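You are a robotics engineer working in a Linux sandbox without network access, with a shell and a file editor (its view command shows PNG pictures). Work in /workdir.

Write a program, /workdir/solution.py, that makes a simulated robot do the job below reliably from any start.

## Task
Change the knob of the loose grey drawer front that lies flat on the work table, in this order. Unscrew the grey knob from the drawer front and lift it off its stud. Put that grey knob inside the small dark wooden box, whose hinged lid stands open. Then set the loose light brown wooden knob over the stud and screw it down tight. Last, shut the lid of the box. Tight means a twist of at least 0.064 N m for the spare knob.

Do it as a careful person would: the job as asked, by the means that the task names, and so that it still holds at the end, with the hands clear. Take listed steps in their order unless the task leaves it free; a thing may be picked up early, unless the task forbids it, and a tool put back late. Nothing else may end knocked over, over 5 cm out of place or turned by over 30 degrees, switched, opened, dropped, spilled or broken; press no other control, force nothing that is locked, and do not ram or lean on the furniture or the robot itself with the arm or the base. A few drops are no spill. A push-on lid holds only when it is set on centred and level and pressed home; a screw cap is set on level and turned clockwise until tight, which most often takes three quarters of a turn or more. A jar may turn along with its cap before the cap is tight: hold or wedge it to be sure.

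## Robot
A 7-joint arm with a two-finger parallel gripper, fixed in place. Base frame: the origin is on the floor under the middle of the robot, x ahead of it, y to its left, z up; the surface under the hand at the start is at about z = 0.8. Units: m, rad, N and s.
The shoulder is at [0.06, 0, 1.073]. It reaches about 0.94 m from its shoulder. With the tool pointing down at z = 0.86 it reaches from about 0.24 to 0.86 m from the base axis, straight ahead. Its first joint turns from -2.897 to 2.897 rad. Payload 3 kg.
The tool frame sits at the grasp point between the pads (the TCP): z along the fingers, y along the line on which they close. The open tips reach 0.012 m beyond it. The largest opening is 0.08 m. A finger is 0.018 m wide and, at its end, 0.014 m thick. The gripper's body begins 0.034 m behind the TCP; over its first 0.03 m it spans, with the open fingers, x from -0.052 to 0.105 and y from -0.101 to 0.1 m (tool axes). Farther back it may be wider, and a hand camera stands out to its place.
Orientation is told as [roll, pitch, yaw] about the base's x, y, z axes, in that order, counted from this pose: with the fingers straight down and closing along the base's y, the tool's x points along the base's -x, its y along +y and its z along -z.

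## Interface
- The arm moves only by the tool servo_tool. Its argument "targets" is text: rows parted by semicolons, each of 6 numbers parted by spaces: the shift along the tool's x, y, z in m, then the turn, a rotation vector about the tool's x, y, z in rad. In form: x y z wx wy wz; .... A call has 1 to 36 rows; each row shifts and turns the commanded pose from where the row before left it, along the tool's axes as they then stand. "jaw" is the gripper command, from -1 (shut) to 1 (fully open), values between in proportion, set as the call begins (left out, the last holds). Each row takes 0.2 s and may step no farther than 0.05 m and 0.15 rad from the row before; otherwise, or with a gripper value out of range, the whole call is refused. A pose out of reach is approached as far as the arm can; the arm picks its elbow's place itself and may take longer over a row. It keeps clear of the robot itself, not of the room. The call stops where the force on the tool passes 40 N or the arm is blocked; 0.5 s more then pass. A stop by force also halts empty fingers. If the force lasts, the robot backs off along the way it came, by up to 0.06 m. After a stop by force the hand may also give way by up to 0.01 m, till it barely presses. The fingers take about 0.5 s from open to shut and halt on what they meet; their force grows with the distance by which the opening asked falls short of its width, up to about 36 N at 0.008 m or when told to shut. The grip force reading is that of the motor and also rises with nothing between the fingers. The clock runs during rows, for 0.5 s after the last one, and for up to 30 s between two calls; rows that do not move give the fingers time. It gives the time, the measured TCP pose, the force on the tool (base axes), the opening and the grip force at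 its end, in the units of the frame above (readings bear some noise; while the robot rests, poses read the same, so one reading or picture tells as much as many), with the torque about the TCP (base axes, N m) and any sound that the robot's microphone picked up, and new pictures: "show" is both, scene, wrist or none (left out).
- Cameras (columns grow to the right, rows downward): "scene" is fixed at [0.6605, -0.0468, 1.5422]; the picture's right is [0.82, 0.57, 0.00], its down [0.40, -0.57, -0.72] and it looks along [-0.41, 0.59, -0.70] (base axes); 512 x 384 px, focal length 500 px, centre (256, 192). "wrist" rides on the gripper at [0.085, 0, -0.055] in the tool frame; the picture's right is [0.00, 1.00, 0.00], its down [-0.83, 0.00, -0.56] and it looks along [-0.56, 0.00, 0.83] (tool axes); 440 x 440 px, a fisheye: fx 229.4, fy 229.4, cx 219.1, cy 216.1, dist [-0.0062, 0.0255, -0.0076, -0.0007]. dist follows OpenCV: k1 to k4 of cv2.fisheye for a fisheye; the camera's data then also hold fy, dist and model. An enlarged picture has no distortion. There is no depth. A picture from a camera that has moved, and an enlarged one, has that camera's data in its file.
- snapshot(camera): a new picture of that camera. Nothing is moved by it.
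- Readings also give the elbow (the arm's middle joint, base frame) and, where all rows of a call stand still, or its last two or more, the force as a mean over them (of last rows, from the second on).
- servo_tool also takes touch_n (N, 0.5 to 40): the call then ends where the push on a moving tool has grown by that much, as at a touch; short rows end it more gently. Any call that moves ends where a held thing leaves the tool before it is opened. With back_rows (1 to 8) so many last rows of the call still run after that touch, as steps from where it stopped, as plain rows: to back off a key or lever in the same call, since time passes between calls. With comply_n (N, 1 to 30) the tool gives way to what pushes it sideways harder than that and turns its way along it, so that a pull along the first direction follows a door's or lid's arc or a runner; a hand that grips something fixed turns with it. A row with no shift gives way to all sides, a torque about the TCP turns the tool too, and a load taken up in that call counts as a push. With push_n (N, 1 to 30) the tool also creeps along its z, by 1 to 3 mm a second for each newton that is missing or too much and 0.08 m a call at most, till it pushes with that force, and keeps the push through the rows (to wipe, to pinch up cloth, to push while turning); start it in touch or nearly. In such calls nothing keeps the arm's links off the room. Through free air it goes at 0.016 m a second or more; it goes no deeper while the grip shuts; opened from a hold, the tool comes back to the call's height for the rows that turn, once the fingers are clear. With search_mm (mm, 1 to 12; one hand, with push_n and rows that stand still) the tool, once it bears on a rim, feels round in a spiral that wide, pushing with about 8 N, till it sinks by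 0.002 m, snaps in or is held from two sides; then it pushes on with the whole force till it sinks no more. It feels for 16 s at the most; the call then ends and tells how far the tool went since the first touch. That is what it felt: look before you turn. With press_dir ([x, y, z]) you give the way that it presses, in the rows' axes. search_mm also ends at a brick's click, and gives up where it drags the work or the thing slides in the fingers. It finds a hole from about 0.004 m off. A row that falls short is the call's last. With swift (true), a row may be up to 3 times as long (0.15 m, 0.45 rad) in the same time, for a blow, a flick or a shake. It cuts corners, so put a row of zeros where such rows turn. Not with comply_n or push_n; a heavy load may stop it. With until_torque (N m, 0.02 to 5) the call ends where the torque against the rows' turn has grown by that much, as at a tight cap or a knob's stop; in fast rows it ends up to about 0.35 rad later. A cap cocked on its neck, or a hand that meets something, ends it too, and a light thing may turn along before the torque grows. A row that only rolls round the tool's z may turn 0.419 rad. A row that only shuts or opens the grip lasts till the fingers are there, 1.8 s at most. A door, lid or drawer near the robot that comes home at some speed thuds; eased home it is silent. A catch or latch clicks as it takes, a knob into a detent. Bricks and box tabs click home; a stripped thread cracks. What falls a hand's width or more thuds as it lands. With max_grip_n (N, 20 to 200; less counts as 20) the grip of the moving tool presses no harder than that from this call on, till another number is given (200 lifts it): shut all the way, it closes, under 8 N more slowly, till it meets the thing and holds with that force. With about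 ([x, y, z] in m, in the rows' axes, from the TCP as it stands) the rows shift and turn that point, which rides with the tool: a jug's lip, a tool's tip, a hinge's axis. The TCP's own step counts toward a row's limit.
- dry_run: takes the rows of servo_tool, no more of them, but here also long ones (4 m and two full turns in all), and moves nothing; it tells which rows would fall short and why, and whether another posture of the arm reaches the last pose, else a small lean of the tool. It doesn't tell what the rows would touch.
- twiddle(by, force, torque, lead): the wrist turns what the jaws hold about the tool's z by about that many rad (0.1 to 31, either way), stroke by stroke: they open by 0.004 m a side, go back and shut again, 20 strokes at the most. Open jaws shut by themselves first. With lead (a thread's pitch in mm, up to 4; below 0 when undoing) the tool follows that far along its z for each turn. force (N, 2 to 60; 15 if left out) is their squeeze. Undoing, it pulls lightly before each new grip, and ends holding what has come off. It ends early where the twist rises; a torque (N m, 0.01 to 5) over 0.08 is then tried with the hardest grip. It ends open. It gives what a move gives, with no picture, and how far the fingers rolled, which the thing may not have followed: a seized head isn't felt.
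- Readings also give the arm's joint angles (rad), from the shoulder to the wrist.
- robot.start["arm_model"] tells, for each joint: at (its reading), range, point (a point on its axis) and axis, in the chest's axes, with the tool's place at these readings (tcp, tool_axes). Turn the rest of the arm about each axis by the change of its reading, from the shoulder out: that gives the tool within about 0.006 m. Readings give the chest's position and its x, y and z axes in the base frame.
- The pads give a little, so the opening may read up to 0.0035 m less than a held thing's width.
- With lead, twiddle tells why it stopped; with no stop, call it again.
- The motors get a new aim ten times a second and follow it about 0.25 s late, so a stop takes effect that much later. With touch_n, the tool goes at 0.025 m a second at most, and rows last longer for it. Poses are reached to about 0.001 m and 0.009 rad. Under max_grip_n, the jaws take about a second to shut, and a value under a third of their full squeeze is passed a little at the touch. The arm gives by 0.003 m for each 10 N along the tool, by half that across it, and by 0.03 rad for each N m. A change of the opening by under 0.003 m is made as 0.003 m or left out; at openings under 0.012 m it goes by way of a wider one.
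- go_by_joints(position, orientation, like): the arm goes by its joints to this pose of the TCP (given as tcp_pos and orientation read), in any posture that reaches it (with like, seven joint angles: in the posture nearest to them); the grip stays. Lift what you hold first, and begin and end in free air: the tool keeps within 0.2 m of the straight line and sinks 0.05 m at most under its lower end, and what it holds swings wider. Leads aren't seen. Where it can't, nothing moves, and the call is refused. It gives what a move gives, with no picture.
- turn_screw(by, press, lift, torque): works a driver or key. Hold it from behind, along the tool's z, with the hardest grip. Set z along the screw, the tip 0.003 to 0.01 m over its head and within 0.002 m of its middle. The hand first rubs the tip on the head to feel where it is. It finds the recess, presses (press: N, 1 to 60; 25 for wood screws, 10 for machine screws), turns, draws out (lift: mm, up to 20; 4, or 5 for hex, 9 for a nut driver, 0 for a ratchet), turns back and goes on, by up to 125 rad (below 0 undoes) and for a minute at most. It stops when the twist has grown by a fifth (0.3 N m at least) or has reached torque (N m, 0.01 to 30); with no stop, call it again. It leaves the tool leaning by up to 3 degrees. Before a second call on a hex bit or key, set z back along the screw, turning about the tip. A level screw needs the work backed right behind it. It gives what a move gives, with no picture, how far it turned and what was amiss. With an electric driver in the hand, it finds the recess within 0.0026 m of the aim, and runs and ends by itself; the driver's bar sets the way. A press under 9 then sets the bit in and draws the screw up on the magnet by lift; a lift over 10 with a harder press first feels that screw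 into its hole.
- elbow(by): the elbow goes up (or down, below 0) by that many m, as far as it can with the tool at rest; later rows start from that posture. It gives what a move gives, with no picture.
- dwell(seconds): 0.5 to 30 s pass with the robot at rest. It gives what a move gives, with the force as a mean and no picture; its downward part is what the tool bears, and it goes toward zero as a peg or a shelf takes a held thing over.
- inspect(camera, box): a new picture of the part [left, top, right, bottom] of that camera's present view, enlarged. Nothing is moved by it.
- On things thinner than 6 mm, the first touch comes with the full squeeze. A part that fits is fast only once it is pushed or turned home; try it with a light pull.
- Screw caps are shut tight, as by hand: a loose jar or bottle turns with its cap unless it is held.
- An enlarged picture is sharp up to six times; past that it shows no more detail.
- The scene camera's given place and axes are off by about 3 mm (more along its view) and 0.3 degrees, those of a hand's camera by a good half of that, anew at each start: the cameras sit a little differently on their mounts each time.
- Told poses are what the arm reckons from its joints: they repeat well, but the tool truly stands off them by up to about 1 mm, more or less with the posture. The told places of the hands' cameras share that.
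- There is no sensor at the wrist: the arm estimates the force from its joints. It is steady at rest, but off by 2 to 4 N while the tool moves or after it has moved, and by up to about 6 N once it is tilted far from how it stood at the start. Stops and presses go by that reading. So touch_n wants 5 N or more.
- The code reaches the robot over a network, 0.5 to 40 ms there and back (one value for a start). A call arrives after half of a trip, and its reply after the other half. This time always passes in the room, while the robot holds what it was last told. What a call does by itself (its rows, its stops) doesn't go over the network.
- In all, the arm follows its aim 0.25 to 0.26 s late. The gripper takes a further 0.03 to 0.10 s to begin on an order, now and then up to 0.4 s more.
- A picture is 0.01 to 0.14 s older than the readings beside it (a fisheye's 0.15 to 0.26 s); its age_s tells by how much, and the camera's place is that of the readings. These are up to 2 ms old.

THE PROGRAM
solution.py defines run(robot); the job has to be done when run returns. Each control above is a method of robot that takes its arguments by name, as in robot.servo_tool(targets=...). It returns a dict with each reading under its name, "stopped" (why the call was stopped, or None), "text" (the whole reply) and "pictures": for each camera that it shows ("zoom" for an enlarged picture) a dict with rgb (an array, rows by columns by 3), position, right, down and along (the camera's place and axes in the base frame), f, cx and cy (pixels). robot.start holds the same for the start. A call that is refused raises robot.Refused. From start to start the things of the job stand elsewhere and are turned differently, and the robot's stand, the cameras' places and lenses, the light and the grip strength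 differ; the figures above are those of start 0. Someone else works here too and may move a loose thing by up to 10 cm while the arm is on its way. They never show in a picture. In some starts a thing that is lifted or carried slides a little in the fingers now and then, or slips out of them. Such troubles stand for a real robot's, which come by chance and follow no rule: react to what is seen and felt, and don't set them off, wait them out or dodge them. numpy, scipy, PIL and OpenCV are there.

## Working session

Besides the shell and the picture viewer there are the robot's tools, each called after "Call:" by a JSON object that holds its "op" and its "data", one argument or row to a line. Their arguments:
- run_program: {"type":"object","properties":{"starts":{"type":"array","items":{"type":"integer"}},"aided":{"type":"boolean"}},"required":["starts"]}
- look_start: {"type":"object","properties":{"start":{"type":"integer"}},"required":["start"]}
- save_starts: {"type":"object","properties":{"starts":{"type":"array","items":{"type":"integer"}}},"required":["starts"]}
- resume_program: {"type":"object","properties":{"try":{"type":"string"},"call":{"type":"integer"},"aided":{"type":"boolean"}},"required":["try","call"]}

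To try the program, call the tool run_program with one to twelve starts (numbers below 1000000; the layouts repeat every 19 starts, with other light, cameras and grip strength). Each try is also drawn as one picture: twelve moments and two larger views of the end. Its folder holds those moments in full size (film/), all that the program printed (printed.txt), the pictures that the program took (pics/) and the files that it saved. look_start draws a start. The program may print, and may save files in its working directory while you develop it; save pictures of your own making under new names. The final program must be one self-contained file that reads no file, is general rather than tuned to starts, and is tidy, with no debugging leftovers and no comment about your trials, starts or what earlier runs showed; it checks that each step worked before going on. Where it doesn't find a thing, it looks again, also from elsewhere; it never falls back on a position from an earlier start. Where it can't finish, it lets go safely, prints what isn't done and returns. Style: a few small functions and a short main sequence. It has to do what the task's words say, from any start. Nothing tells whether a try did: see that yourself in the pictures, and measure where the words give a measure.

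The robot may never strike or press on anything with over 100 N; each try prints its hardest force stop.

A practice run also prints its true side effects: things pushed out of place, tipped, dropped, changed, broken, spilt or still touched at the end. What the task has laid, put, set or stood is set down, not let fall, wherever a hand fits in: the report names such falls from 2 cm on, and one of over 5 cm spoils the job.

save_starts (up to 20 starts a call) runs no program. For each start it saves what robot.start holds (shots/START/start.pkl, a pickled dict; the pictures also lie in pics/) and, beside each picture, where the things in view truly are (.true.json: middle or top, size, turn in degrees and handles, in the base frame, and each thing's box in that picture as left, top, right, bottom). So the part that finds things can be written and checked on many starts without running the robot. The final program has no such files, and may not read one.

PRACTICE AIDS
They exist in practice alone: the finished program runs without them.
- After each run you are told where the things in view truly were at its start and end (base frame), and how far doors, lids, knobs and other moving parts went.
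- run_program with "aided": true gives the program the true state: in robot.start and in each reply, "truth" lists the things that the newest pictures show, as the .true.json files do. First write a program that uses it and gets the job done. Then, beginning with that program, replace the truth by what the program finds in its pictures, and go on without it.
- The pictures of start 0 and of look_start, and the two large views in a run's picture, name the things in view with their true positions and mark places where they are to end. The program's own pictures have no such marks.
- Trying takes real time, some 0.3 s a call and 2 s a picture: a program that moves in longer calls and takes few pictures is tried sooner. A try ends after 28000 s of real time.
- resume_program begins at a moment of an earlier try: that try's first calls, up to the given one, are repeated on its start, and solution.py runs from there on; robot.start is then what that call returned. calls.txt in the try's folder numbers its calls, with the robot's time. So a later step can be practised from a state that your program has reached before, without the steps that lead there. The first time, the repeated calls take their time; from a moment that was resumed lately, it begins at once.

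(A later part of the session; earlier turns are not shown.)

Call:
{"op": "run_program", "data": {
  "starts": [400,401,402,403,404,405,406,407,408,409,410,411],
  "aided": true
}}

```text
start 400: the program ran to its end; ended at 936 s after 523 calls; force stops 0; side effects: none; picture: runs/038_start400/film.png
truly, at the start (base frame, m): spare drawer front middle [0.251, 0.654, 0.82], turned 135.0 degrees; wooden knob middle [0.251, 0.654, 0.845], turned 135.0 degrees; keepsake box middle [0.539, 0.495, 0.837], turned 125.0 degrees; keepsake box lid middle [0.485, 0.457, 0.925], turned to 100.0 degrees (shut 0.0, open 100.0); wood chip middle [0.518, 0.303, 0.802], turned 62.0 degrees; wood chip middle [0.611, 0.435, 0.802], turned 150.0 degrees
truly, at the end (base frame, m): spare drawer front middle [0.242, 0.654, 0.82], turned 138.0 degrees; wooden knob middle [0.55, 0.508, 0.825], turned -112.0 degrees; keepsake box middle [0.54, 0.499, 0.837], turned 125.0 degrees; keepsake box lid middle [0.54, 0.499, 0.882], turned to -0.0 degrees (shut 0.0, open 100.0); wood chip middle [0.611, 0.435, 0.802], turned 150.0 degrees; wood chip middle [0.518, 0.303, 0.802], turned 62.0 degrees; sanding block middle [0.693, 0.424, 0.815], turned 140.0 degrees; linen spray bottle trigger middle [0.495, 0.777, 0.98], turned to -0.0 degrees (shut 0.0, open 20.0); paint brush middle [0.661, 0.633, 0.808], turned 133.0 degrees; spare knob middle [0.242, 0.654, 0.845], turned 92.0 degrees; pine offcut middle [0.661, 0.237, 0.809], turned 135.0 degrees; linen spray bottle middle [0.516, 0.799, 0.912], turned 45.0 degrees; surface cleaner bottle trigger middle [0.589, 0.844, 1.025], turned to -0.0 degrees (shut 0.0, open 20.0); palm sander middle [0.847, 0.345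, 0.865], turned -45.0 degrees; wood chip middle [0.785, 0.241, 0.802], turned 88.0 degrees
truly, parts that move: keepsake box lid turns from 0 (shut) to 100 (open) degrees: 100 at the start, -0 to 100 on the way, -0 at the end; linen spray bottle trigger turns from 0 (shut) to 20 (open) degrees: -0 at the start, -0 to -0 on the way, -0 at the end; desk fan vanes turns from 0 (shut) to 180 (open) degrees: 0 at the start, 0 to 0 on the way, 0 at the end; surface cleaner bottle trigger turns from 0 (shut) to 20 (open) degrees: -0 at the start, -0 to -0 on the way, -0 at the end; sander switch slides from 0 (shut) to 14 (open) mm: 0 at the start, 0 to 0 on the way, 0 at the end; desk fan speed dial turns from 0 (shut) to 120 (open) degrees: 0 at the start, 0 to 0 on the way, 0 at the end
shut_lid: stopped in row 23: the held thing left the tool; the commanded pose is now the measured one

start 401: the program ran to its end; ended at 1075 s after 495 calls; force stops 0; side effects: none; picture: runs/038_start401/film.png
truly, at the start (base frame, m): spare drawer front middle [0.216, 0.619, 0.82], turned 135.0 degrees; wooden knob middle [0.216, 0.619, 0.845], turned 135.0 degrees; keepsake box middle [0.444, 0.496, 0.837], turned 172.0 degrees; keepsake box lid middle [0.435, 0.431, 0.925], turned to 100.0 degrees (shut 0.0, open 100.0)
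truly, at the end (base frame, m): spare drawer front middle [0.21, 0.622, 0.82], turned 130.0 degrees; wooden knob middle [0.441, 0.514, 0.825], turned -71.0 degrees; keepsake box middle [0.442, 0.498, 0.837], turned 172.0 degrees; keepsake box lid middle [0.442, 0.499, 0.882], turned to -0.0 degrees (shut 0.0, open 100.0); wood chip middle [0.576, 0.4, 0.802], turned 150.0 degrees; wood chip middle [0.483, 0.268, 0.802], turned 62.0 degrees; linen spray bottle trigger middle [0.459, 0.742, 0.98], turned to -0.0 degrees (shut 0.0, open 20.0); sanding block middle [0.658, 0.389, 0.815], turned 140.0 degrees; paint brush middle [0.626, 0.597, 0.808], turned 133.0 degrees; spare knob middle [0.21, 0.622, 0.845], turned 171.0 degrees; linen spray bottle middle [0.481, 0.764, 0.912], turned 45.0 degrees; pine offcut middle [0.626, 0.201, 0.809], turned 135.0 degrees; sander switch middle [0.765, 0.272, 0.879], slid to 0.0 (shut 0.0, open 0.014); palm sander middle [0.811, 0.309, 0.865], turned -45.0 degrees; paint jar middle [0.771, 0.629, 0.851], turned -45.0 degrees
truly, parts that move: keepsake box lid turns from 0 (shut) to 100 (open) degrees: 100 at the start, -0 to 100 on the way, -0 at the end; desk fan vanes turns from 0 (shut) to 180 (open) degrees: 0 at the start, 0 to 0 on the way, 0 at the end; linen spray bottle trigger turns from 0 (shut) to 20 (open) degrees: -0 at the start, -0 to -0 on the way, -0 at the end; surface cleaner bottle trigger turns from 0 (shut) to 20 (open) degrees: -0 at the start, -0 to -0 on the way, -0 at the end; desk fan speed dial turns from 0 (shut) to 120 (open) degrees: 0 at the start, 0 to 0 on the way, 0 at the end; sander switch slides from 0 (shut) to 14 (open) mm: 0 at the start, 0 to 0 on the way, 0 at the end

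start 402: the program ran to its end; ended at 902 s after 469 calls; force stops 0; side effects: none; picture: runs/038_start402/film.png
truly, at the start (base frame, m): spare drawer front middle [0.251, 0.654, 0.82], turned 135.0 degrees; wooden knob middle [0.251, 0.654, 0.845], turned 135.0 degrees; keepsake box middle [0.437, 0.417, 0.837], turned -41.0 degrees; keepsake box lid middle [0.48, 0.467, 0.925], turned to 100.0 degrees (shut 0.0, open 100.0)
truly, at the end (base frame, m): spare drawer front middle [0.25, 0.659, 0.82], turned 128.0 degrees; wooden knob middle [0.426, 0.41, 0.825], turned 77.0 degrees; keepsake box middle [0.435, 0.417, 0.837], turned -41.0 degrees; keepsake box lid middle [0.435, 0.417, 0.882], turned to -0.0 degrees (shut 0.0, open 100.0); wood chip middle [0.611, 0.435, 0.802], turned 150.0 degrees; wood chip middle [0.518, 0.303, 0.802], turned 62.0 degrees; linen spray bottle trigger middle [0.495, 0.777, 0.98], turned to -0.0 degrees (shut 0.0, open 20.0); sanding block middle [0.693, 0.424, 0.815], turned 140.0 degrees; paint brush middle [0.661, 0.633, 0.808], turned 133.0 degrees; spare knob middle [0.25, 0.659, 0.845], turned 93.0 degrees; linen spray bottle middle [0.516, 0.799, 0.912], turned 45.0 degrees; pine offcut middle [0.661, 0.237, 0.809], turned 135.0 degrees; surface cleaner bottle trigger middle [0.589, 0.844, 1.025], turned to -0.0 degrees (shut 0.0, open 20.0); sander switch middle [0.8, 0.308, 0.879], slid to 0.0 (shut 0.0, open 0.014); lid middle [0.806, 0.665, 0.899], turned -45.0 degrees; rinsing jar middle [0.711, 0.76, 0.867], turned 45.0 degrees
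truly, parts that move: keepsake box lid turns from 0 (shut) to 100 (open) degrees: 100 at the start, -0 to 100 on the way, -0 at the end; sander switch slides from 0 (shut) to 14 (open) mm: 0 at the start, 0 to 0 on the way, 0 at the end; linen spray bottle trigger turns from 0 (shut) to 20 (open) degrees: -0 at the start, -0 to -0 on the way, -0 at the end; desk fan vanes turns from 0 (shut) to 180 (open) degrees: 0 at the start, 0 to 0 on the way, 0 at the end; surface cleaner bottle trigger turns from 0 (shut) to 20 (open) degrees: -0 at the start, -0 to -0 on the way, -0 at the end; desk fan speed dial turns from 0 (shut) to 120 (open) degrees: 0 at the start, 0 to 0 on the way, 0 at the end

start 403: the program ran to its end; ended at 895 s after 467 calls; force stops 0; side effects: none; picture: runs/038_start403/film.png
truly, at the start (base frame, m): spare drawer front middle [0.322, 0.654, 0.82], turned 135.0 degrees; wooden knob middle [0.322, 0.654, 0.845], turned 135.0 degrees; keepsake box middle [0.443, 0.409, 0.837], turned -110.0 degrees; keepsake box lid middle [0.505, 0.386, 0.925], turned to 100.0 degrees (shut 0.0, open 100.0)
truly, at the end (base frame, m): spare drawer front middle [0.319, 0.65, 0.82], turned 131.0 degrees; wooden knob middle [0.427, 0.409, 0.825], turned 17.0 degrees; keepsake box middle [0.442, 0.406, 0.837], turned -110.0 degrees; keepsake box lid middle [0.441, 0.407, 0.882], turned to -0.0 degrees (shut 0.0, open 100.0); wood chip middle [0.589, 0.303, 0.802], turned 62.0 degrees; sanding block middle [0.764, 0.424, 0.815], turned 140.0 degrees; pine offcut middle [0.732, 0.237, 0.809], turned 135.0 degrees; linen spray bottle trigger middle [0.565, 0.777, 0.98], turned to -0.0 degrees (shut 0.0, open 20.0); sander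 switch middle [0.871, 0.308, 0.879], slid to 0.0 (shut 0.0, open 0.014); paint brush middle [0.732, 0.633, 0.808], turned 133.0 degrees; palm sander middle [0.917, 0.345, 0.865], turned -45.0 degrees
truly, parts that move: keepsake box lid turns from 0 (shut) to 100 (open) degrees: 100 at the start, -0 to 100 on the way, -0 at the end; linen spray bottle trigger turns from 0 (shut) to 20 (open) degrees: -0 at the start, -0 to -0 on the way, -0 at the end; surface cleaner bottle trigger turns from 0 (shut) to 20 (open) degrees: -0 at the start, -0 to -0 on the way, -0 at the end; desk fan vanes turns from 0 (shut) to 180 (open) degrees: 0 at the start, 0 to 0 on the way, 0 at the end; desk fan speed dial turns from 0 (shut) to 120 (open) degrees: 0 at the start, 0 to 0 on the way, 0 at the end; sander switch slides from 0 (shut) to 14 (open) mm: 0 at the start, 0 to 0 on the way, 0 at the end

start 404: the program ran to its end; ended at 1234 s after 676 calls; force stops 0; side effects: none; picture: runs/038_start404/film.png
truly, at the start (base frame, m): spare drawer front middle [0.251, 0.654, 0.82], turned 135.0 degrees; wooden knob middle [0.251, 0.654, 0.845], turned 135.0 degrees; keepsake box middle [0.505, 0.494, 0.837], turned 173.0 degrees; keepsake box lid middle [0.497, 0.428, 0.925], turned to 100.0 degrees (shut 0.0, open 100.0)
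truly, at the end (base frame, m): spare drawer front middle [0.254, 0.647, 0.82], turned 127.0 degrees; wooden knob middle [0.505, 0.507, 0.825], turned -71.0 degrees; keepsake box middle [0.505, 0.493, 0.837], turned 173.0 degrees; keepsake box lid middle [0.505, 0.494, 0.882], turned to -0.0 degrees (shut 0.0, open 100.0); wood chip middle [0.611, 0.435, 0.802], turned 150.0 degrees; wood chip middle [0.518, 0.303, 0.802], turned 62.0 degrees; sanding block middle [0.693, 0.424, 0.815], turned 140.0 degrees; pine offcut middle [0.661, 0.237, 0.809], turned 135.0 degrees; paint brush middle [0.661, 0.633, 0.808], turned 133.0 degrees; linen spray bottle trigger middle [0.495, 0.777, 0.98], turned to -0.0 degrees (shut 0.0, open 20.0); sander switch middle [0.8, 0.308, 0.879], slid to 0.0 (shut 0.0, open 0.014); spare knob middle [0.254, 0.647, 0.845], turned 121.0 degrees; palm sander middle [0.847, 0.345, 0.865], turned -45.0 degrees; linen spray bottle middle [0.516, 0.799, 0.912], turned 45.0 degrees; wood chip middle [0.785, 0.241, 0.802], turned 88.0 degrees; paint jar middle [0.806, 0.665, 0.851], turned -45.0 degrees
truly, parts that move: keepsake box lid turns from 0 (shut) to 100 (open) degrees: 100 at the start, -0 to 100 on the way, -0 at the end; linen spray bottle trigger turns from 0 (shut) to 20 (open) degrees: -0 at the start, -0 to -0 on the way, -0 at the end; desk fan vanes turns from 0 (shut) to 180 (open) degrees: 0 at the start, 0 to 0 on the way, 0 at the end; sander switch slides from 0 (shut) to 14 (open) mm: 0 at the start, 0 to 0 on the way, 0 at the end; surface cleaner bottle trigger turns from 0 (shut) to 20 (open) degrees: -0 at the start, -0 to -0 on the way, -0 at the end; desk fan speed dial turns from 0 (shut) to 120 (open) degrees: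 0 at the start, 0 to 0 on the way, 0 at the end
unscrew: the knob has slid in the fingers

start 405: the program ran to its end; ended at 1185 s after 687 calls; force stops 0; side effects: none; picture: runs/038_start405/film.png
truly, at the start (base frame, m): spare drawer front middle [0.251, 0.654, 0.82], turned 135.0 degrees; wooden knob middle [0.251, 0.654, 0.845], turned 135.0 degrees; keepsake box middle [0.528, 0.564, 0.837], turned 101.0 degrees; keepsake box lid middle [0.463, 0.552, 0.925], turned to 100.0 degrees (shut 0.0, open 100.0)
truly, at the end (base frame, m): spare drawer front middle [0.251, 0.655, 0.82], turned 135.0 degrees; wooden knob middle [0.545, 0.57, 0.825], turned -136.0 degrees; keepsake box middle [0.528, 0.566, 0.837], turned 102.0 degrees; keepsake box lid middle [0.529, 0.567, 0.882], turned to -0.0 degrees (shut 0.0, open 100.0); linen spray bottle trigger middle [0.495, 0.777, 0.98], turned to -0.0 degrees (shut 0.0, open 20.0); spare knob middle [0.251, 0.655, 0.845], turned 32.0 degrees; linen spray bottle middle [0.516, 0.799, 0.912], turned 45.0 degrees; wood chip middle [0.611, 0.435, 0.802], turned 150.0 degrees; paint brush middle [0.661, 0.633, 0.808], turned 133.0 degrees; sanding block middle [0.693, 0.424, 0.815], turned 140.0 degrees; wood chip middle [0.518, 0.303, 0.802], turned 62.0 degrees; rinsing jar middle [0.711, 0.76, 0.867], turned 45.0 degrees; surface cleaner bottle middle [0.615, 0.87, 0.935], turned 45.0 degrees; lid middle [0.806, 0.665, 0.899], turned -45.0 degrees; cleaning sponge middle [0.29, 0.841, 0.816]; desk fan vanes middle [0.405, 0.964, 1.065], turned to 0.0 degrees (shut 0.0, open 180.0)
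truly, parts that move: keepsake box lid turns from 0 (shut) to 100 (open) degrees: 100 at the start, -0 to 100 on the way, -0 at the end; linen spray bottle trigger turns from 0 (shut) to 20 (open) degrees: -0 at the start, -0 to -0 on the way, -0 at the end; desk fan vanes turns from 0 (shut) to 180 (open) degrees: 0 at the start, 0 to 0 on the way, 0 at the end; sander switch slides from 0 (shut) to 14 (open) mm: 0 at the start, 0 to 0 on the way, 0 at the end; surface cleaner bottle trigger turns from 0 (shut) to 20 (open) degrees: -0 at the start, -0 to -0 on the way, -0 at the end; desk fan speed dial turns from 0 (shut) to 120 (open) degrees: 0 at the start, 0 to 0 on the way, 0 at the end
screw_on: the wooden knob has to be stood up first
screw_on: the arm fell short

start 406: the program ran to its end; ended at 828 s after 439 calls; force stops 0; side effects: none; picture: runs/038_start406/film.png
truly, at the start (base frame, m): spare drawer front middle [0.59, 0.285, 0.82], turned 90.0 degrees; wooden knob middle [0.59, 0.285, 0.845], turned 90.0 degrees; keepsake box middle [0.558, -0.059, 0.837], turned -100.0 degrees; keepsake box lid middle [0.623, -0.07, 0.925], turned to 100.0 degrees (shut 0.0, open 100.0)
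truly, at the end (base frame, m): spare drawer front middle [0.585, 0.279, 0.82], turned 87.0 degrees; wooden knob middle [0.543, -0.059, 0.825], turned 22.0 degrees; keepsake box middle [0.558, -0.059, 0.837], turned -100.0 degrees; keepsake box lid middle [0.557, -0.059, 0.882], turned to -0.0 degrees (shut 0.0, open 100.0); wood chip middle [0.69, -0.125, 0.802], turned 105.0 degrees; wood chip middle [0.53, -0.152, 0.802], turned 17.0 degrees; sanding block middle [0.74, -0.19, 0.815], turned 95.0 degrees; pine offcut middle [0.585, -0.3, 0.809], turned 90.0 degrees; sander switch middle [0.734, -0.348, 0.879], slid to 0.0 (shut 0.0, open 0.014); paint brush middle [0.865, -0.02, 0.808], turned 88.0 degrees; linen spray bottle trigger middle [0.849, 0.2, 0.98], turned to -0.0 degrees (shut 0.0, open 20.0); palm sander middle [0.793, -0.355, 0.865], turned -90.0 degrees; lid middle [0.99, -0.1, 0.899], turned -90.0 degrees; wood chip middle [0.675, -0.385, 0.802], turned 43.0 degrees; spare knob middle [0.585, 0.279, 0.845], turned 44.0 degrees; linen spray bottle middle [0.88, 0.2, 0.912], turned 0.0 degrees
truly, parts that move: keepsake box lid turns from 0 (shut) to 100 (open) degrees: 100 at the start, -0 to 100 on the way, -0 at the end; desk fan vanes turns from 0 (shut) to 180 (open) degrees: 0 at the start, 0 to 0 on the way, 0 at the end; linen spray bottle trigger turns from 0 (shut) to 20 (open) degrees: -0 at the start, -0 to -0 on the way, -0 at the end; surface cleaner bottle trigger turns from 0 (shut) to 20 (open) degrees: -0 at the start, -0 to -0 on the way, -0 at the end; sander switch slides from 0 (shut) to 14 (open) mm: 0 at the start, 0 to 0 on the way, 0 at the end; desk fan speed dial turns from 0 (shut) to 120 (open) degrees: 0 at the start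, 0 to 0 on the way, 0 at the end

start 407: the program ran to its end; ended at 1006 s after 543 calls; force stops 0; side effects: none; picture: runs/038_start407/film.png
truly, at the start (base frame, m): spare drawer front middle [0.251, 0.654, 0.82], turned 135.0 degrees; wooden knob middle [0.251, 0.654, 0.845], turned 135.0 degrees; keepsake box middle [0.395, 0.379, 0.837], turned -155.0 degrees; keepsake box lid middle [0.423, 0.319, 0.925], turned to 100.0 degrees (shut 0.0, open 100.0); pine offcut middle [0.661, 0.237, 0.809], turned 135.0 degrees
truly, at the end (base frame, m): spare drawer front middle [0.246, 0.657, 0.82], turned 125.0 degrees; wooden knob middle [0.384, 0.392, 0.825], turned -32.0 degrees; keepsake box middle [0.392, 0.379, 0.837], turned -154.0 degrees; keepsake box lid middle [0.392, 0.38, 0.882], turned to -0.0 degrees (shut 0.0, open 100.0); wood chip middle [0.518, 0.303, 0.802], turned 62.0 degrees; wood chip middle [0.611, 0.435, 0.802], turned 150.0 degrees; pine offcut middle [0.661, 0.237, 0.809], turned 135.0 degrees; sanding block middle [0.693, 0.424, 0.815], turned 140.0 degrees; sander switch middle [0.8, 0.308, 0.879], slid to 0.0 (shut 0.0, open 0.014); spare knob middle [0.246, 0.657, 0.845], turned 97.0 degrees
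truly, parts that move: keepsake box lid turns from 0 (shut) to 100 (open) degrees: 100 at the start, -0 to 100 on the way, -0 at the end; linen spray bottle trigger turns from 0 (shut) to 20 (open) degrees: -0 at the start, -0 to -0 on the way, -0 at the end; desk fan vanes turns from 0 (shut) to 180 (open) degrees: 0 at the start, 0 to 0 on the way, 0 at the end; surface cleaner bottle trigger turns from 0 (shut) to 20 (open) degrees: -0 at the start, -0 to -0 on the way, -0 at the end; sander switch slides from 0 (shut) to 14 (open) mm: 0 at the start, 0 to 0 on the way, 0 at the end; desk fan speed dial turns from 0 (shut) to 120 (open) degrees: 0 at the start, 0 to 0 on the way, 0 at the end

start 408: the program ran to its end; ended at 1078 s after 647 calls; force stops 0; side effects: none; picture: runs/038_start408/film.png
truly, at the start (base frame, m): spare drawer front middle [0.322, 0.654, 0.82], turned 135.0 degrees; wooden knob middle [0.322, 0.654, 0.845], turned 135.0 degrees; keepsake box middle [0.468, 0.434, 0.837], turned -75.0 degrees; keepsake box lid middle [0.532, 0.451, 0.925], turned to 100.0 degrees (shut 0.0, open 100.0); spare knob middle [0.509, 0.693, 0.817], turned 45.0 degrees; linen spray bottle trigger middle [0.565, 0.777, 0.98], turned to -0.0 degrees (shut 0.0, open 20.0)
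truly, at the end (base frame, m): spare drawer front middle [0.313, 0.652, 0.82], turned 141.0 degrees; wooden knob middle [0.449, 0.431, 0.825], turned 54.0 degrees; keepsake box middle [0.466, 0.434, 0.837], turned -76.0 degrees; keepsake box lid middle [0.465, 0.434, 0.882], turned to -0.0 degrees (shut 0.0, open 100.0); wood chip middle [0.589, 0.303, 0.802], turned 62.0 degrees; sanding block middle [0.764, 0.424, 0.815], turned 140.0 degrees; linen spray bottle trigger middle [0.565, 0.777, 0.98], turned to -0.0 degrees (shut 0.0, open 20.0); spare knob middle [0.313, 0.652, 0.845], turned 129.0 degrees; paint brush middle [0.732, 0.633, 0.808], turned 133.0 degrees; pine offcut middle [0.732, 0.237, 0.809], turned 135.0 degrees; linen spray bottle middle [0.587, 0.799, 0.912], turned 45.0 degrees; surface cleaner bottle trigger middle [0.66, 0.844, 1.025], turned to -0.0 degrees (shut 0.0, open 20.0); lid middle [0.877, 0.664, 0.899], turned -45.0 degrees; palm sander middle [0.918, 0.345, 0.865], turned -45.0 degrees; rinsing jar middle [0.782, 0.76, 0.867], turned 45.0 degrees
truly, parts that move: keepsake box lid turns from 0 (shut) to 100 (open) degrees: 100 at the start, -0 to 100 on the way, -0 at the end; linen spray bottle trigger turns from 0 (shut) to 20 (open) degrees: -0 at the start, -0 to -0 on the way, -0 at the end; surface cleaner bottle trigger turns from 0 (shut) to 20 (open) degrees: -0 at the start, -0 to -0 on the way, -0 at the end; desk fan vanes turns from 0 (shut) to 180 (open) degrees: 0 at the start, 0 to 0 on the way, 0 at the end; desk fan speed dial turns from 0 (shut) to 120 (open) degrees: 0 at the start, 0 to 0 on the way, 0 at the end; sander switch slides from 0 (shut) to 14 (open) mm: 0 at the start, 0 to 0 on the way, 0 at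 the end

start 409: the program ran to its end; ended at 880 s after 458 calls; force stops 0; side effects: none; picture: runs/038_start409/film.png
truly, at the start (base frame, m): spare drawer front middle [0.286, 0.619, 0.82], turned 135.0 degrees; wooden knob middle [0.286, 0.619, 0.845], turned 135.0 degrees; keepsake box middle [0.389, 0.375, 0.837], turned 122.0 degrees; keepsake box lid middle [0.333, 0.339, 0.925], turned to 100.0 degrees (shut 0.0, open 100.0); linen spray bottle trigger middle [0.53, 0.742, 0.98], turned to -0.0 degrees (shut 0.0, open 20.0); spare knob middle [0.474, 0.658, 0.817], turned 45.0 degrees
truly, at the end (base frame, m): spare drawer front middle [0.284, 0.613, 0.82], turned 130.0 degrees; wooden knob middle [0.401, 0.383, 0.825], turned -111.0 degrees; keepsake box middle [0.388, 0.375, 0.837], turned 123.0 degrees; keepsake box lid middle [0.389, 0.376, 0.882], turned to -0.0 degrees (shut 0.0, open 100.0); wood chip middle [0.553, 0.268, 0.802], turned 62.0 degrees; spare knob middle [0.284, 0.613, 0.845], turned 121.0 degrees; outer table drawer middle [0.483, 0.214, 0.685], slid to 0.0 (shut 0.0, open 0.32)
truly, parts that move: keepsake box lid turns from 0 (shut) to 100 (open) degrees: 100 at the start, 0 to 100 on the way, -0 at the end; linen spray bottle trigger turns from 0 (shut) to 20 (open) degrees: -0 at the start, -0 to -0 on the way, -0 at the end; desk fan vanes turns from 0 (shut) to 180 (open) degrees: 0 at the start, 0 to 0 on the way, 0 at the end; surface cleaner bottle trigger turns from 0 (shut) to 20 (open) degrees: -0 at the start, -0 to -0 on the way, -0 at the end; desk fan speed dial turns from 0 (shut) to 120 (open) degrees: 0 at the start, 0 to 0 on the way, 0 at the end; outer table drawer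 slides from 0 (shut) to 320 (open) mm: 0 at the start, 0 to 0 on the way, 0 at the end

start 410: the program ran to its end; ended at 888 s after 468 calls; force stops 0; side effects: none; picture: runs/038_start410/film.png
truly, at the start (base frame, m): spare drawer front middle [0.286, 0.548, 0.82], turned 135.0 degrees; wooden knob middle [0.286, 0.548, 0.845], turned 135.0 degrees; keepsake box middle [0.54, 0.412, 0.837], turned -152.0 degrees; keepsake box lid middle [0.571, 0.354, 0.925], turned to 100.0 degrees (shut 0.0, open 100.0); linen spray bottle trigger middle [0.53, 0.671, 0.98], turned to -0.0 degrees (shut 0.0, open 20.0); spare knob middle [0.474, 0.587, 0.817], turned 45.0 degrees
truly, at the end (base frame, m): spare drawer front middle [0.281, 0.552, 0.82], turned 130.0 degrees; wooden knob middle [0.53, 0.426, 0.825], turned -23.0 degrees; keepsake box middle [0.537, 0.413, 0.837], turned -151.0 degrees; keepsake box lid middle [0.537, 0.413, 0.882], turned to -0.0 degrees (shut 0.0, open 100.0); wood chip middle [0.647, 0.329, 0.802], turned 150.0 degrees; sanding block middle [0.728, 0.318, 0.815], turned 140.0 degrees; paint brush middle [0.697, 0.527, 0.808], turned 133.0 degrees; linen spray bottle trigger middle [0.53, 0.671, 0.98], turned to -0.0 degrees (shut 0.0, open 20.0); pine offcut middle [0.697, 0.131, 0.809], turned 135.0 degrees; lid middle [0.841, 0.559, 0.899], turned -45.0 degrees; palm sander middle [0.882, 0.239, 0.865], turned -45.0 degrees; linen spray bottle middle [0.552, 0.693, 0.912], turned 45.0 degrees; paint jar middle [0.841, 0.559, 0.851], turned -45.0 degrees; rinsing jar middle [0.746, 0.654, 0.867], turned 45.0 degrees; spare knob middle [0.281, 0.552, 0.845], turned 103.0 degrees; stirring stick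 middle [0.909, 0.4, 0.802], turned 138.0 degrees
truly, parts that move: keepsake box lid turns from 0 (shut) to 100 (open) degrees: 100 at the start, -0 to 100 on the way, -0 at the end; linen spray bottle trigger turns from 0 (shut) to 20 (open) degrees: -0 at the start, -0 to -0 on the way, -0 at the end; desk fan vanes turns from 0 (shut) to 180 (open) degrees: 0 at the start, 0 to 0 on the way, 0 at the end; sander switch slides from 0 (shut) to 14 (open) mm: 0 at the start, 0 to 0 on the way, 0 at the end; surface cleaner bottle trigger turns from 0 (shut) to 20 (open) degrees: -0 at the start, -0 to -0 on the way, -0 at the end; desk fan speed dial turns from 0 (shut) to 120 (open) degrees: 0 at the start, 0 to 0 on the way, 0 at the end

start 411: the program ran to its end; ended at 1022 s after 598 calls; force stops 0; side effects: none; picture: runs/038_start411/film.png
truly, at the start (base frame, m): spare drawer front middle [0.322, 0.654, 0.82], turned 135.0 degrees; wooden knob middle [0.322, 0.654, 0.845], turned 135.0 degrees; keepsake box middle [0.482, 0.349, 0.837], turned 103.0 degrees; keepsake box lid middle [0.418, 0.334, 0.925], turned to 100.0 degrees (shut 0.0, open 100.0)
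truly, at the end (base frame, m): spare drawer front middle [0.309, 0.653, 0.82], turned 132.0 degrees; wooden knob middle [0.494, 0.358, 0.825], turned -128.0 degrees; keepsake box middle [0.483, 0.353, 0.837], turned 105.0 degrees; keepsake box lid middle [0.484, 0.353, 0.882], turned to -0.0 degrees (shut 0.0, open 100.0); wood chip middle [0.589, 0.303, 0.802], turned 62.0 degrees; spare knob middle [0.309, 0.653, 0.845], turned 109.0 degrees; pine offcut middle [0.732, 0.237, 0.809], turned 135.0 degrees; sanding block middle [0.764, 0.424, 0.815], turned 140.0 degrees
truly, parts that move: keepsake box lid turns from 0 (shut) to 100 (open) degrees: 100 at the start, -0 to 100 on the way, -0 at the end; linen spray bottle trigger turns from 0 (shut) to 20 (open) degrees: -0 at the start, -0 to -0 on the way, -0 at the end; sander switch slides from 0 (shut) to 14 (open) mm: 0 at the start, 0 to 0 on the way, 0 at the end; surface cleaner bottle trigger turns from 0 (shut) to 20 (open) degrees: -0 at the start, -0 to -0 on the way, -0 at the end; desk fan vanes turns from 0 (shut) to 180 (open) degrees: 0 at the start, 0 to 0 on the way, 0 at the end; desk fan speed dial turns from 0 (shut) to 120 (open) degrees: 0 at the start, 0 to 0 on the way, 0 at the end
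shut_lid: stopped in row 23: the held thing left the tool; the commanded pose is now the measured one
```

```bash
cd /workdir; ls runs | tail -15; for r in runs/038_start400 runs/038_start411; do echo == $r; sed -n '/===== shut_lid/,$p' $r/log.txt | cut -c1-220 | head -60; done
```

```text
036_start317
036_start318
037_start215
038_start400
038_start401
038_start402
038_start403
038_start404
038_start405
038_start406
038_start407
038_start408
038_start409
038_start410
038_start411
== runs/038_start400
===== shut_lid bias [ 1.89  1.19 -2.3 ]
   plan 23 risk 0.00 top 1.050 to [ 0.48  0.46  1.05  3.76 -0.    0.  ] 0.3s
506 t910 n24  [0.4804, 0.455, 1.0504] [-0.004, 0.003, -2.527] F [-2.7, 1.0, 0.6]  T 0.0 w 0.0564 q7 -2.89  
507 t911 n3  [0.4804, 0.4549, 1.0504] [0.005, 0.002, -2.527] F [-1.7, 0.7, 0.8]  T 0.02 w 0.0564 q7 -2.885  
508 pic p41 wrist
   see tab NONE 0.14/0.00
   plan 2 risk 0.00 top 1.050 to [0.48 0.46 1.05 3.76 0.   0.  ] 0.0s
509 t913 n3  [0.4813, 0.456, 1.0501] [-0.004, 0.003, -2.527] F [-2.0, 1.3, -0.2]  T 0.03 w 0.0564 q7 -2.89  
510 t914 n3  [0.4802, 0.4559, 1.05] [0.002, -0.007, -2.527] F [-1.9, 1.0, -0.3]  T 0.04 w 0.0564 q7 -2.887  
511 pic p42 wrist
   see box OK 0.79/0.41 err -2.5 1.3 0.0
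512 pic p43 zoom
   see inbox OK 0.89/0.00 err -1.4 -0.3 0.5 tilt 0/0
   plan 4 risk 0.00 top 1.050 to [0.47 0.45 1.03 3.76 0.   0.  ] 0.0s
513 t918 n5  [0.4741, 0.452, 1.0298] [-0.003, 0.002, -2.536] F [-0.5, 1.2, 2.1]  T 0.0 w 0.0564 q7 -2.876  
514 t919 n3  [0.4741, 0.4522, 1.0305] [-0.004, 0.001, -2.527] F [-0.4, 0.8, 0.2]  T -0.04 w 0.0564 q7 -2.885  
515 t922 n13 {'touch_n': 7} [0.4731, 0.4521, 0.9896] [0.006, -0.002, -2.527] F [-0.4, 0.7, 0.5]  T 0.09 w 0.0564 q7 -2.878  
516 t924 n1 {'jaw': -1, 'max_grip_n': 20} [0.4733, 0.4517, 0.9899] [0.006, -0.002, -2.527] F [-0.93, 0.26, 0.41] M T 0.06 w 0.0298 q7 -2.878  
517 t929 n25  [0.5805, 0.5278, 0.9186] [-0.003, -0.002, -2.525] F [-0.3, 1.0, 0.4]  T 0.09 w 0.0046 q7 -2.897 ['heard: thud'] stopped in row 23: the held thing left the tool; the commanded pose is now the measured one
## shut_lid: stopped in row 23: the held thing left the tool; the commanded pose is now the measured one
518 t930 n3  [0.5806, 0.5279, 0.9188] [-0.002, 0.0, -2.527] F [-0.32, 1.18, 0.87] M T 0.09 w 0.0 q7 -2.897  
519 t932 n1 {'jaw': 0.3999999999999999} [0.5806, 0.5279, 0.9188] [-0.002, 0.0, -2.525] F [-0.39, 1.1, 0.92] M T 0.1 w 0.0557 q7 -2.897  
520 t932 n2  [0.5806, 0.5279, 0.9188] [-0.002, 0.0, -2.527] F [-0.41, 1.1, 0.93] M T 0.09 w 0.0557 q7 -2.897  
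   plan 9 risk 0.00 top 1.050 to [0.48 0.46 1.05 3.76 0.   0.  ] 0.0s
521 t935 n10  [0.4797, 0.4559, 1.0506] [-0.003, 0.0, -2.525] F [-1.3, 0.6, 0.4]  T 0.0 w 0.0557 q7 -2.889  
522 t936 n3  [0.4794, 0.4559, 1.0495] [-0.002, 0.0, -2.525] F [-0.7, 0.9, 0.4]  T 0.04 w 0.0557 q7 -2.889  
   MOVED keepsake box lid [0.485, 0.457, 0.925] None -> [0.54, 0.499, 0.882] None None -0.0
523 pic p44 wrist
   see tab OK 0.88/0.00
== runs/038_start411
===== shut_lid bias [ 2.35 -0.28 -1.4 ]
   plan 22 risk 0.00 top 1.050 to [ 0.41  0.33  1.05  3.39 -0.    0.  ] 0.2s
581 t997 n23  [0.4142, 0.3352, 1.0512] [0.002, 0.0, -2.899] F [0.1, 0.6, 1.3]  T -0.11 w 0.0556 q7 -2.676  
582 t998 n3  [0.4154, 0.3351, 1.0502] [0.002, -0.002, -2.899] F [-0.8, 0.6, 1.5]  T -0.01 w 0.0556 q7 -2.676  
583 pic p42 wrist
   see tab NONE 0.18/0.00
   plan 2 risk 0.00 top 1.050 to [0.41 0.33 1.05 3.39 0.   0.  ] 0.0s
584 t999 n3  [0.4144, 0.3343, 1.0502] [0.002, -0.002, -2.899] F [-0.7, 1.0, 1.0]  T -0.07 w 0.0556 q7 -2.676  
585 t1000 n3  [0.4152, 0.3351, 1.0497] [0.002, -0.002, -2.891] F [-0.5, 0.7, 1.2]  T 0.01 w 0.0556 q7 -2.684  
586 pic p43 wrist
   see box OK 0.93/0.41 err -1.1 2.4 0.0
587 pic p44 zoom
   see inbox OK 0.97/0.00 err -1.3 -0.2 0.5 tilt 0/0
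   plan 4 risk 0.00 top 1.050 to [0.41 0.33 1.03 3.39 0.   0.  ] 0.0s
588 t1004 n5  [0.4064, 0.333, 1.0306] [-0.003, 0.005, -2.899] F [-1.5, 0.6, 0.4]  T -0.03 w 0.0556 q7 -2.67  
589 t1006 n3  [0.4065, 0.3323, 1.0296] [-0.003, 0.005, -2.899] F [-1.0, 0.7, 0.2]  T -0.07 w 0.0556 q7 -2.67  
590 t1008 n12 {'touch_n': 7} [0.4065, 0.333, 0.9905] [0.005, -0.004, -2.892] F [-0.2, -1.5, 1.3]  T 0.19 w 0.0556 q7 -2.655  
591 t1010 n1 {'jaw': -1, 'max_grip_n': 20} [0.4066, 0.3323, 0.9905] [0.003, -0.005, -2.896] F [-0.54, -1.63, 1.09] M T 0.0 w 0.0298 q7 -2.655  
592 t1015 n25  [0.5323, 0.3655, 0.9213] [0.0, -0.002, -2.887] F [0.3, 1.0, 1.1]  T 0.14 w 0.0111 q7 -2.648 ['heard: thud'] stopped in row 23: the held thing left the tool; the commanded pose is now the measured one
## shut_lid: stopped in row 23: the held thing left the tool; the commanded pose is now the measured one
593 t1016 n3  [0.5326, 0.3655, 0.9209] [0.0, -0.003, -2.887] F [0.36, 0.76, 1.19] M T 0.17 w 0.0 q7 -2.648  
594 t1017 n1 {'jaw': 0.3999999999999999} [0.5326, 0.3655, 0.9209] [0.0, -0.003, -2.887] F [0.35, 0.76, 1.2] M T 0.16 w 0.0564 q7 -2.648  
595 t1018 n2  [0.5326, 0.3655, 0.9209] [0.0, -0.003, -2.887] F [0.36, 0.78, 1.2] M T 0.17 w 0.0564 q7 -2.648  
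   plan 9 risk 0.00 top 1.050 to [0.41 0.33 1.05 3.39 0.   0.  ] 0.0s
596 t1021 n10  [0.4123, 0.3336, 1.0503] [0.0, 0.0, -2.896] F [-1.0, 0.4, -0.6]  T 0.16 w 0.0564 q7 -2.683  
597 t1022 n3  [0.4136, 0.3353, 1.0494] [0.0, 0.0, -2.896] F [-0.5, -0.2, -0.8]  T 0.03 w 0.0564 q7 -2.681  
   MOVED keepsake box lid [0.418, 0.334, 0.925] None -> [0.484, 0.353, 0.882] None None -0.0
598 pic p45 wrist
   see tab OK 0.80/0.00
```

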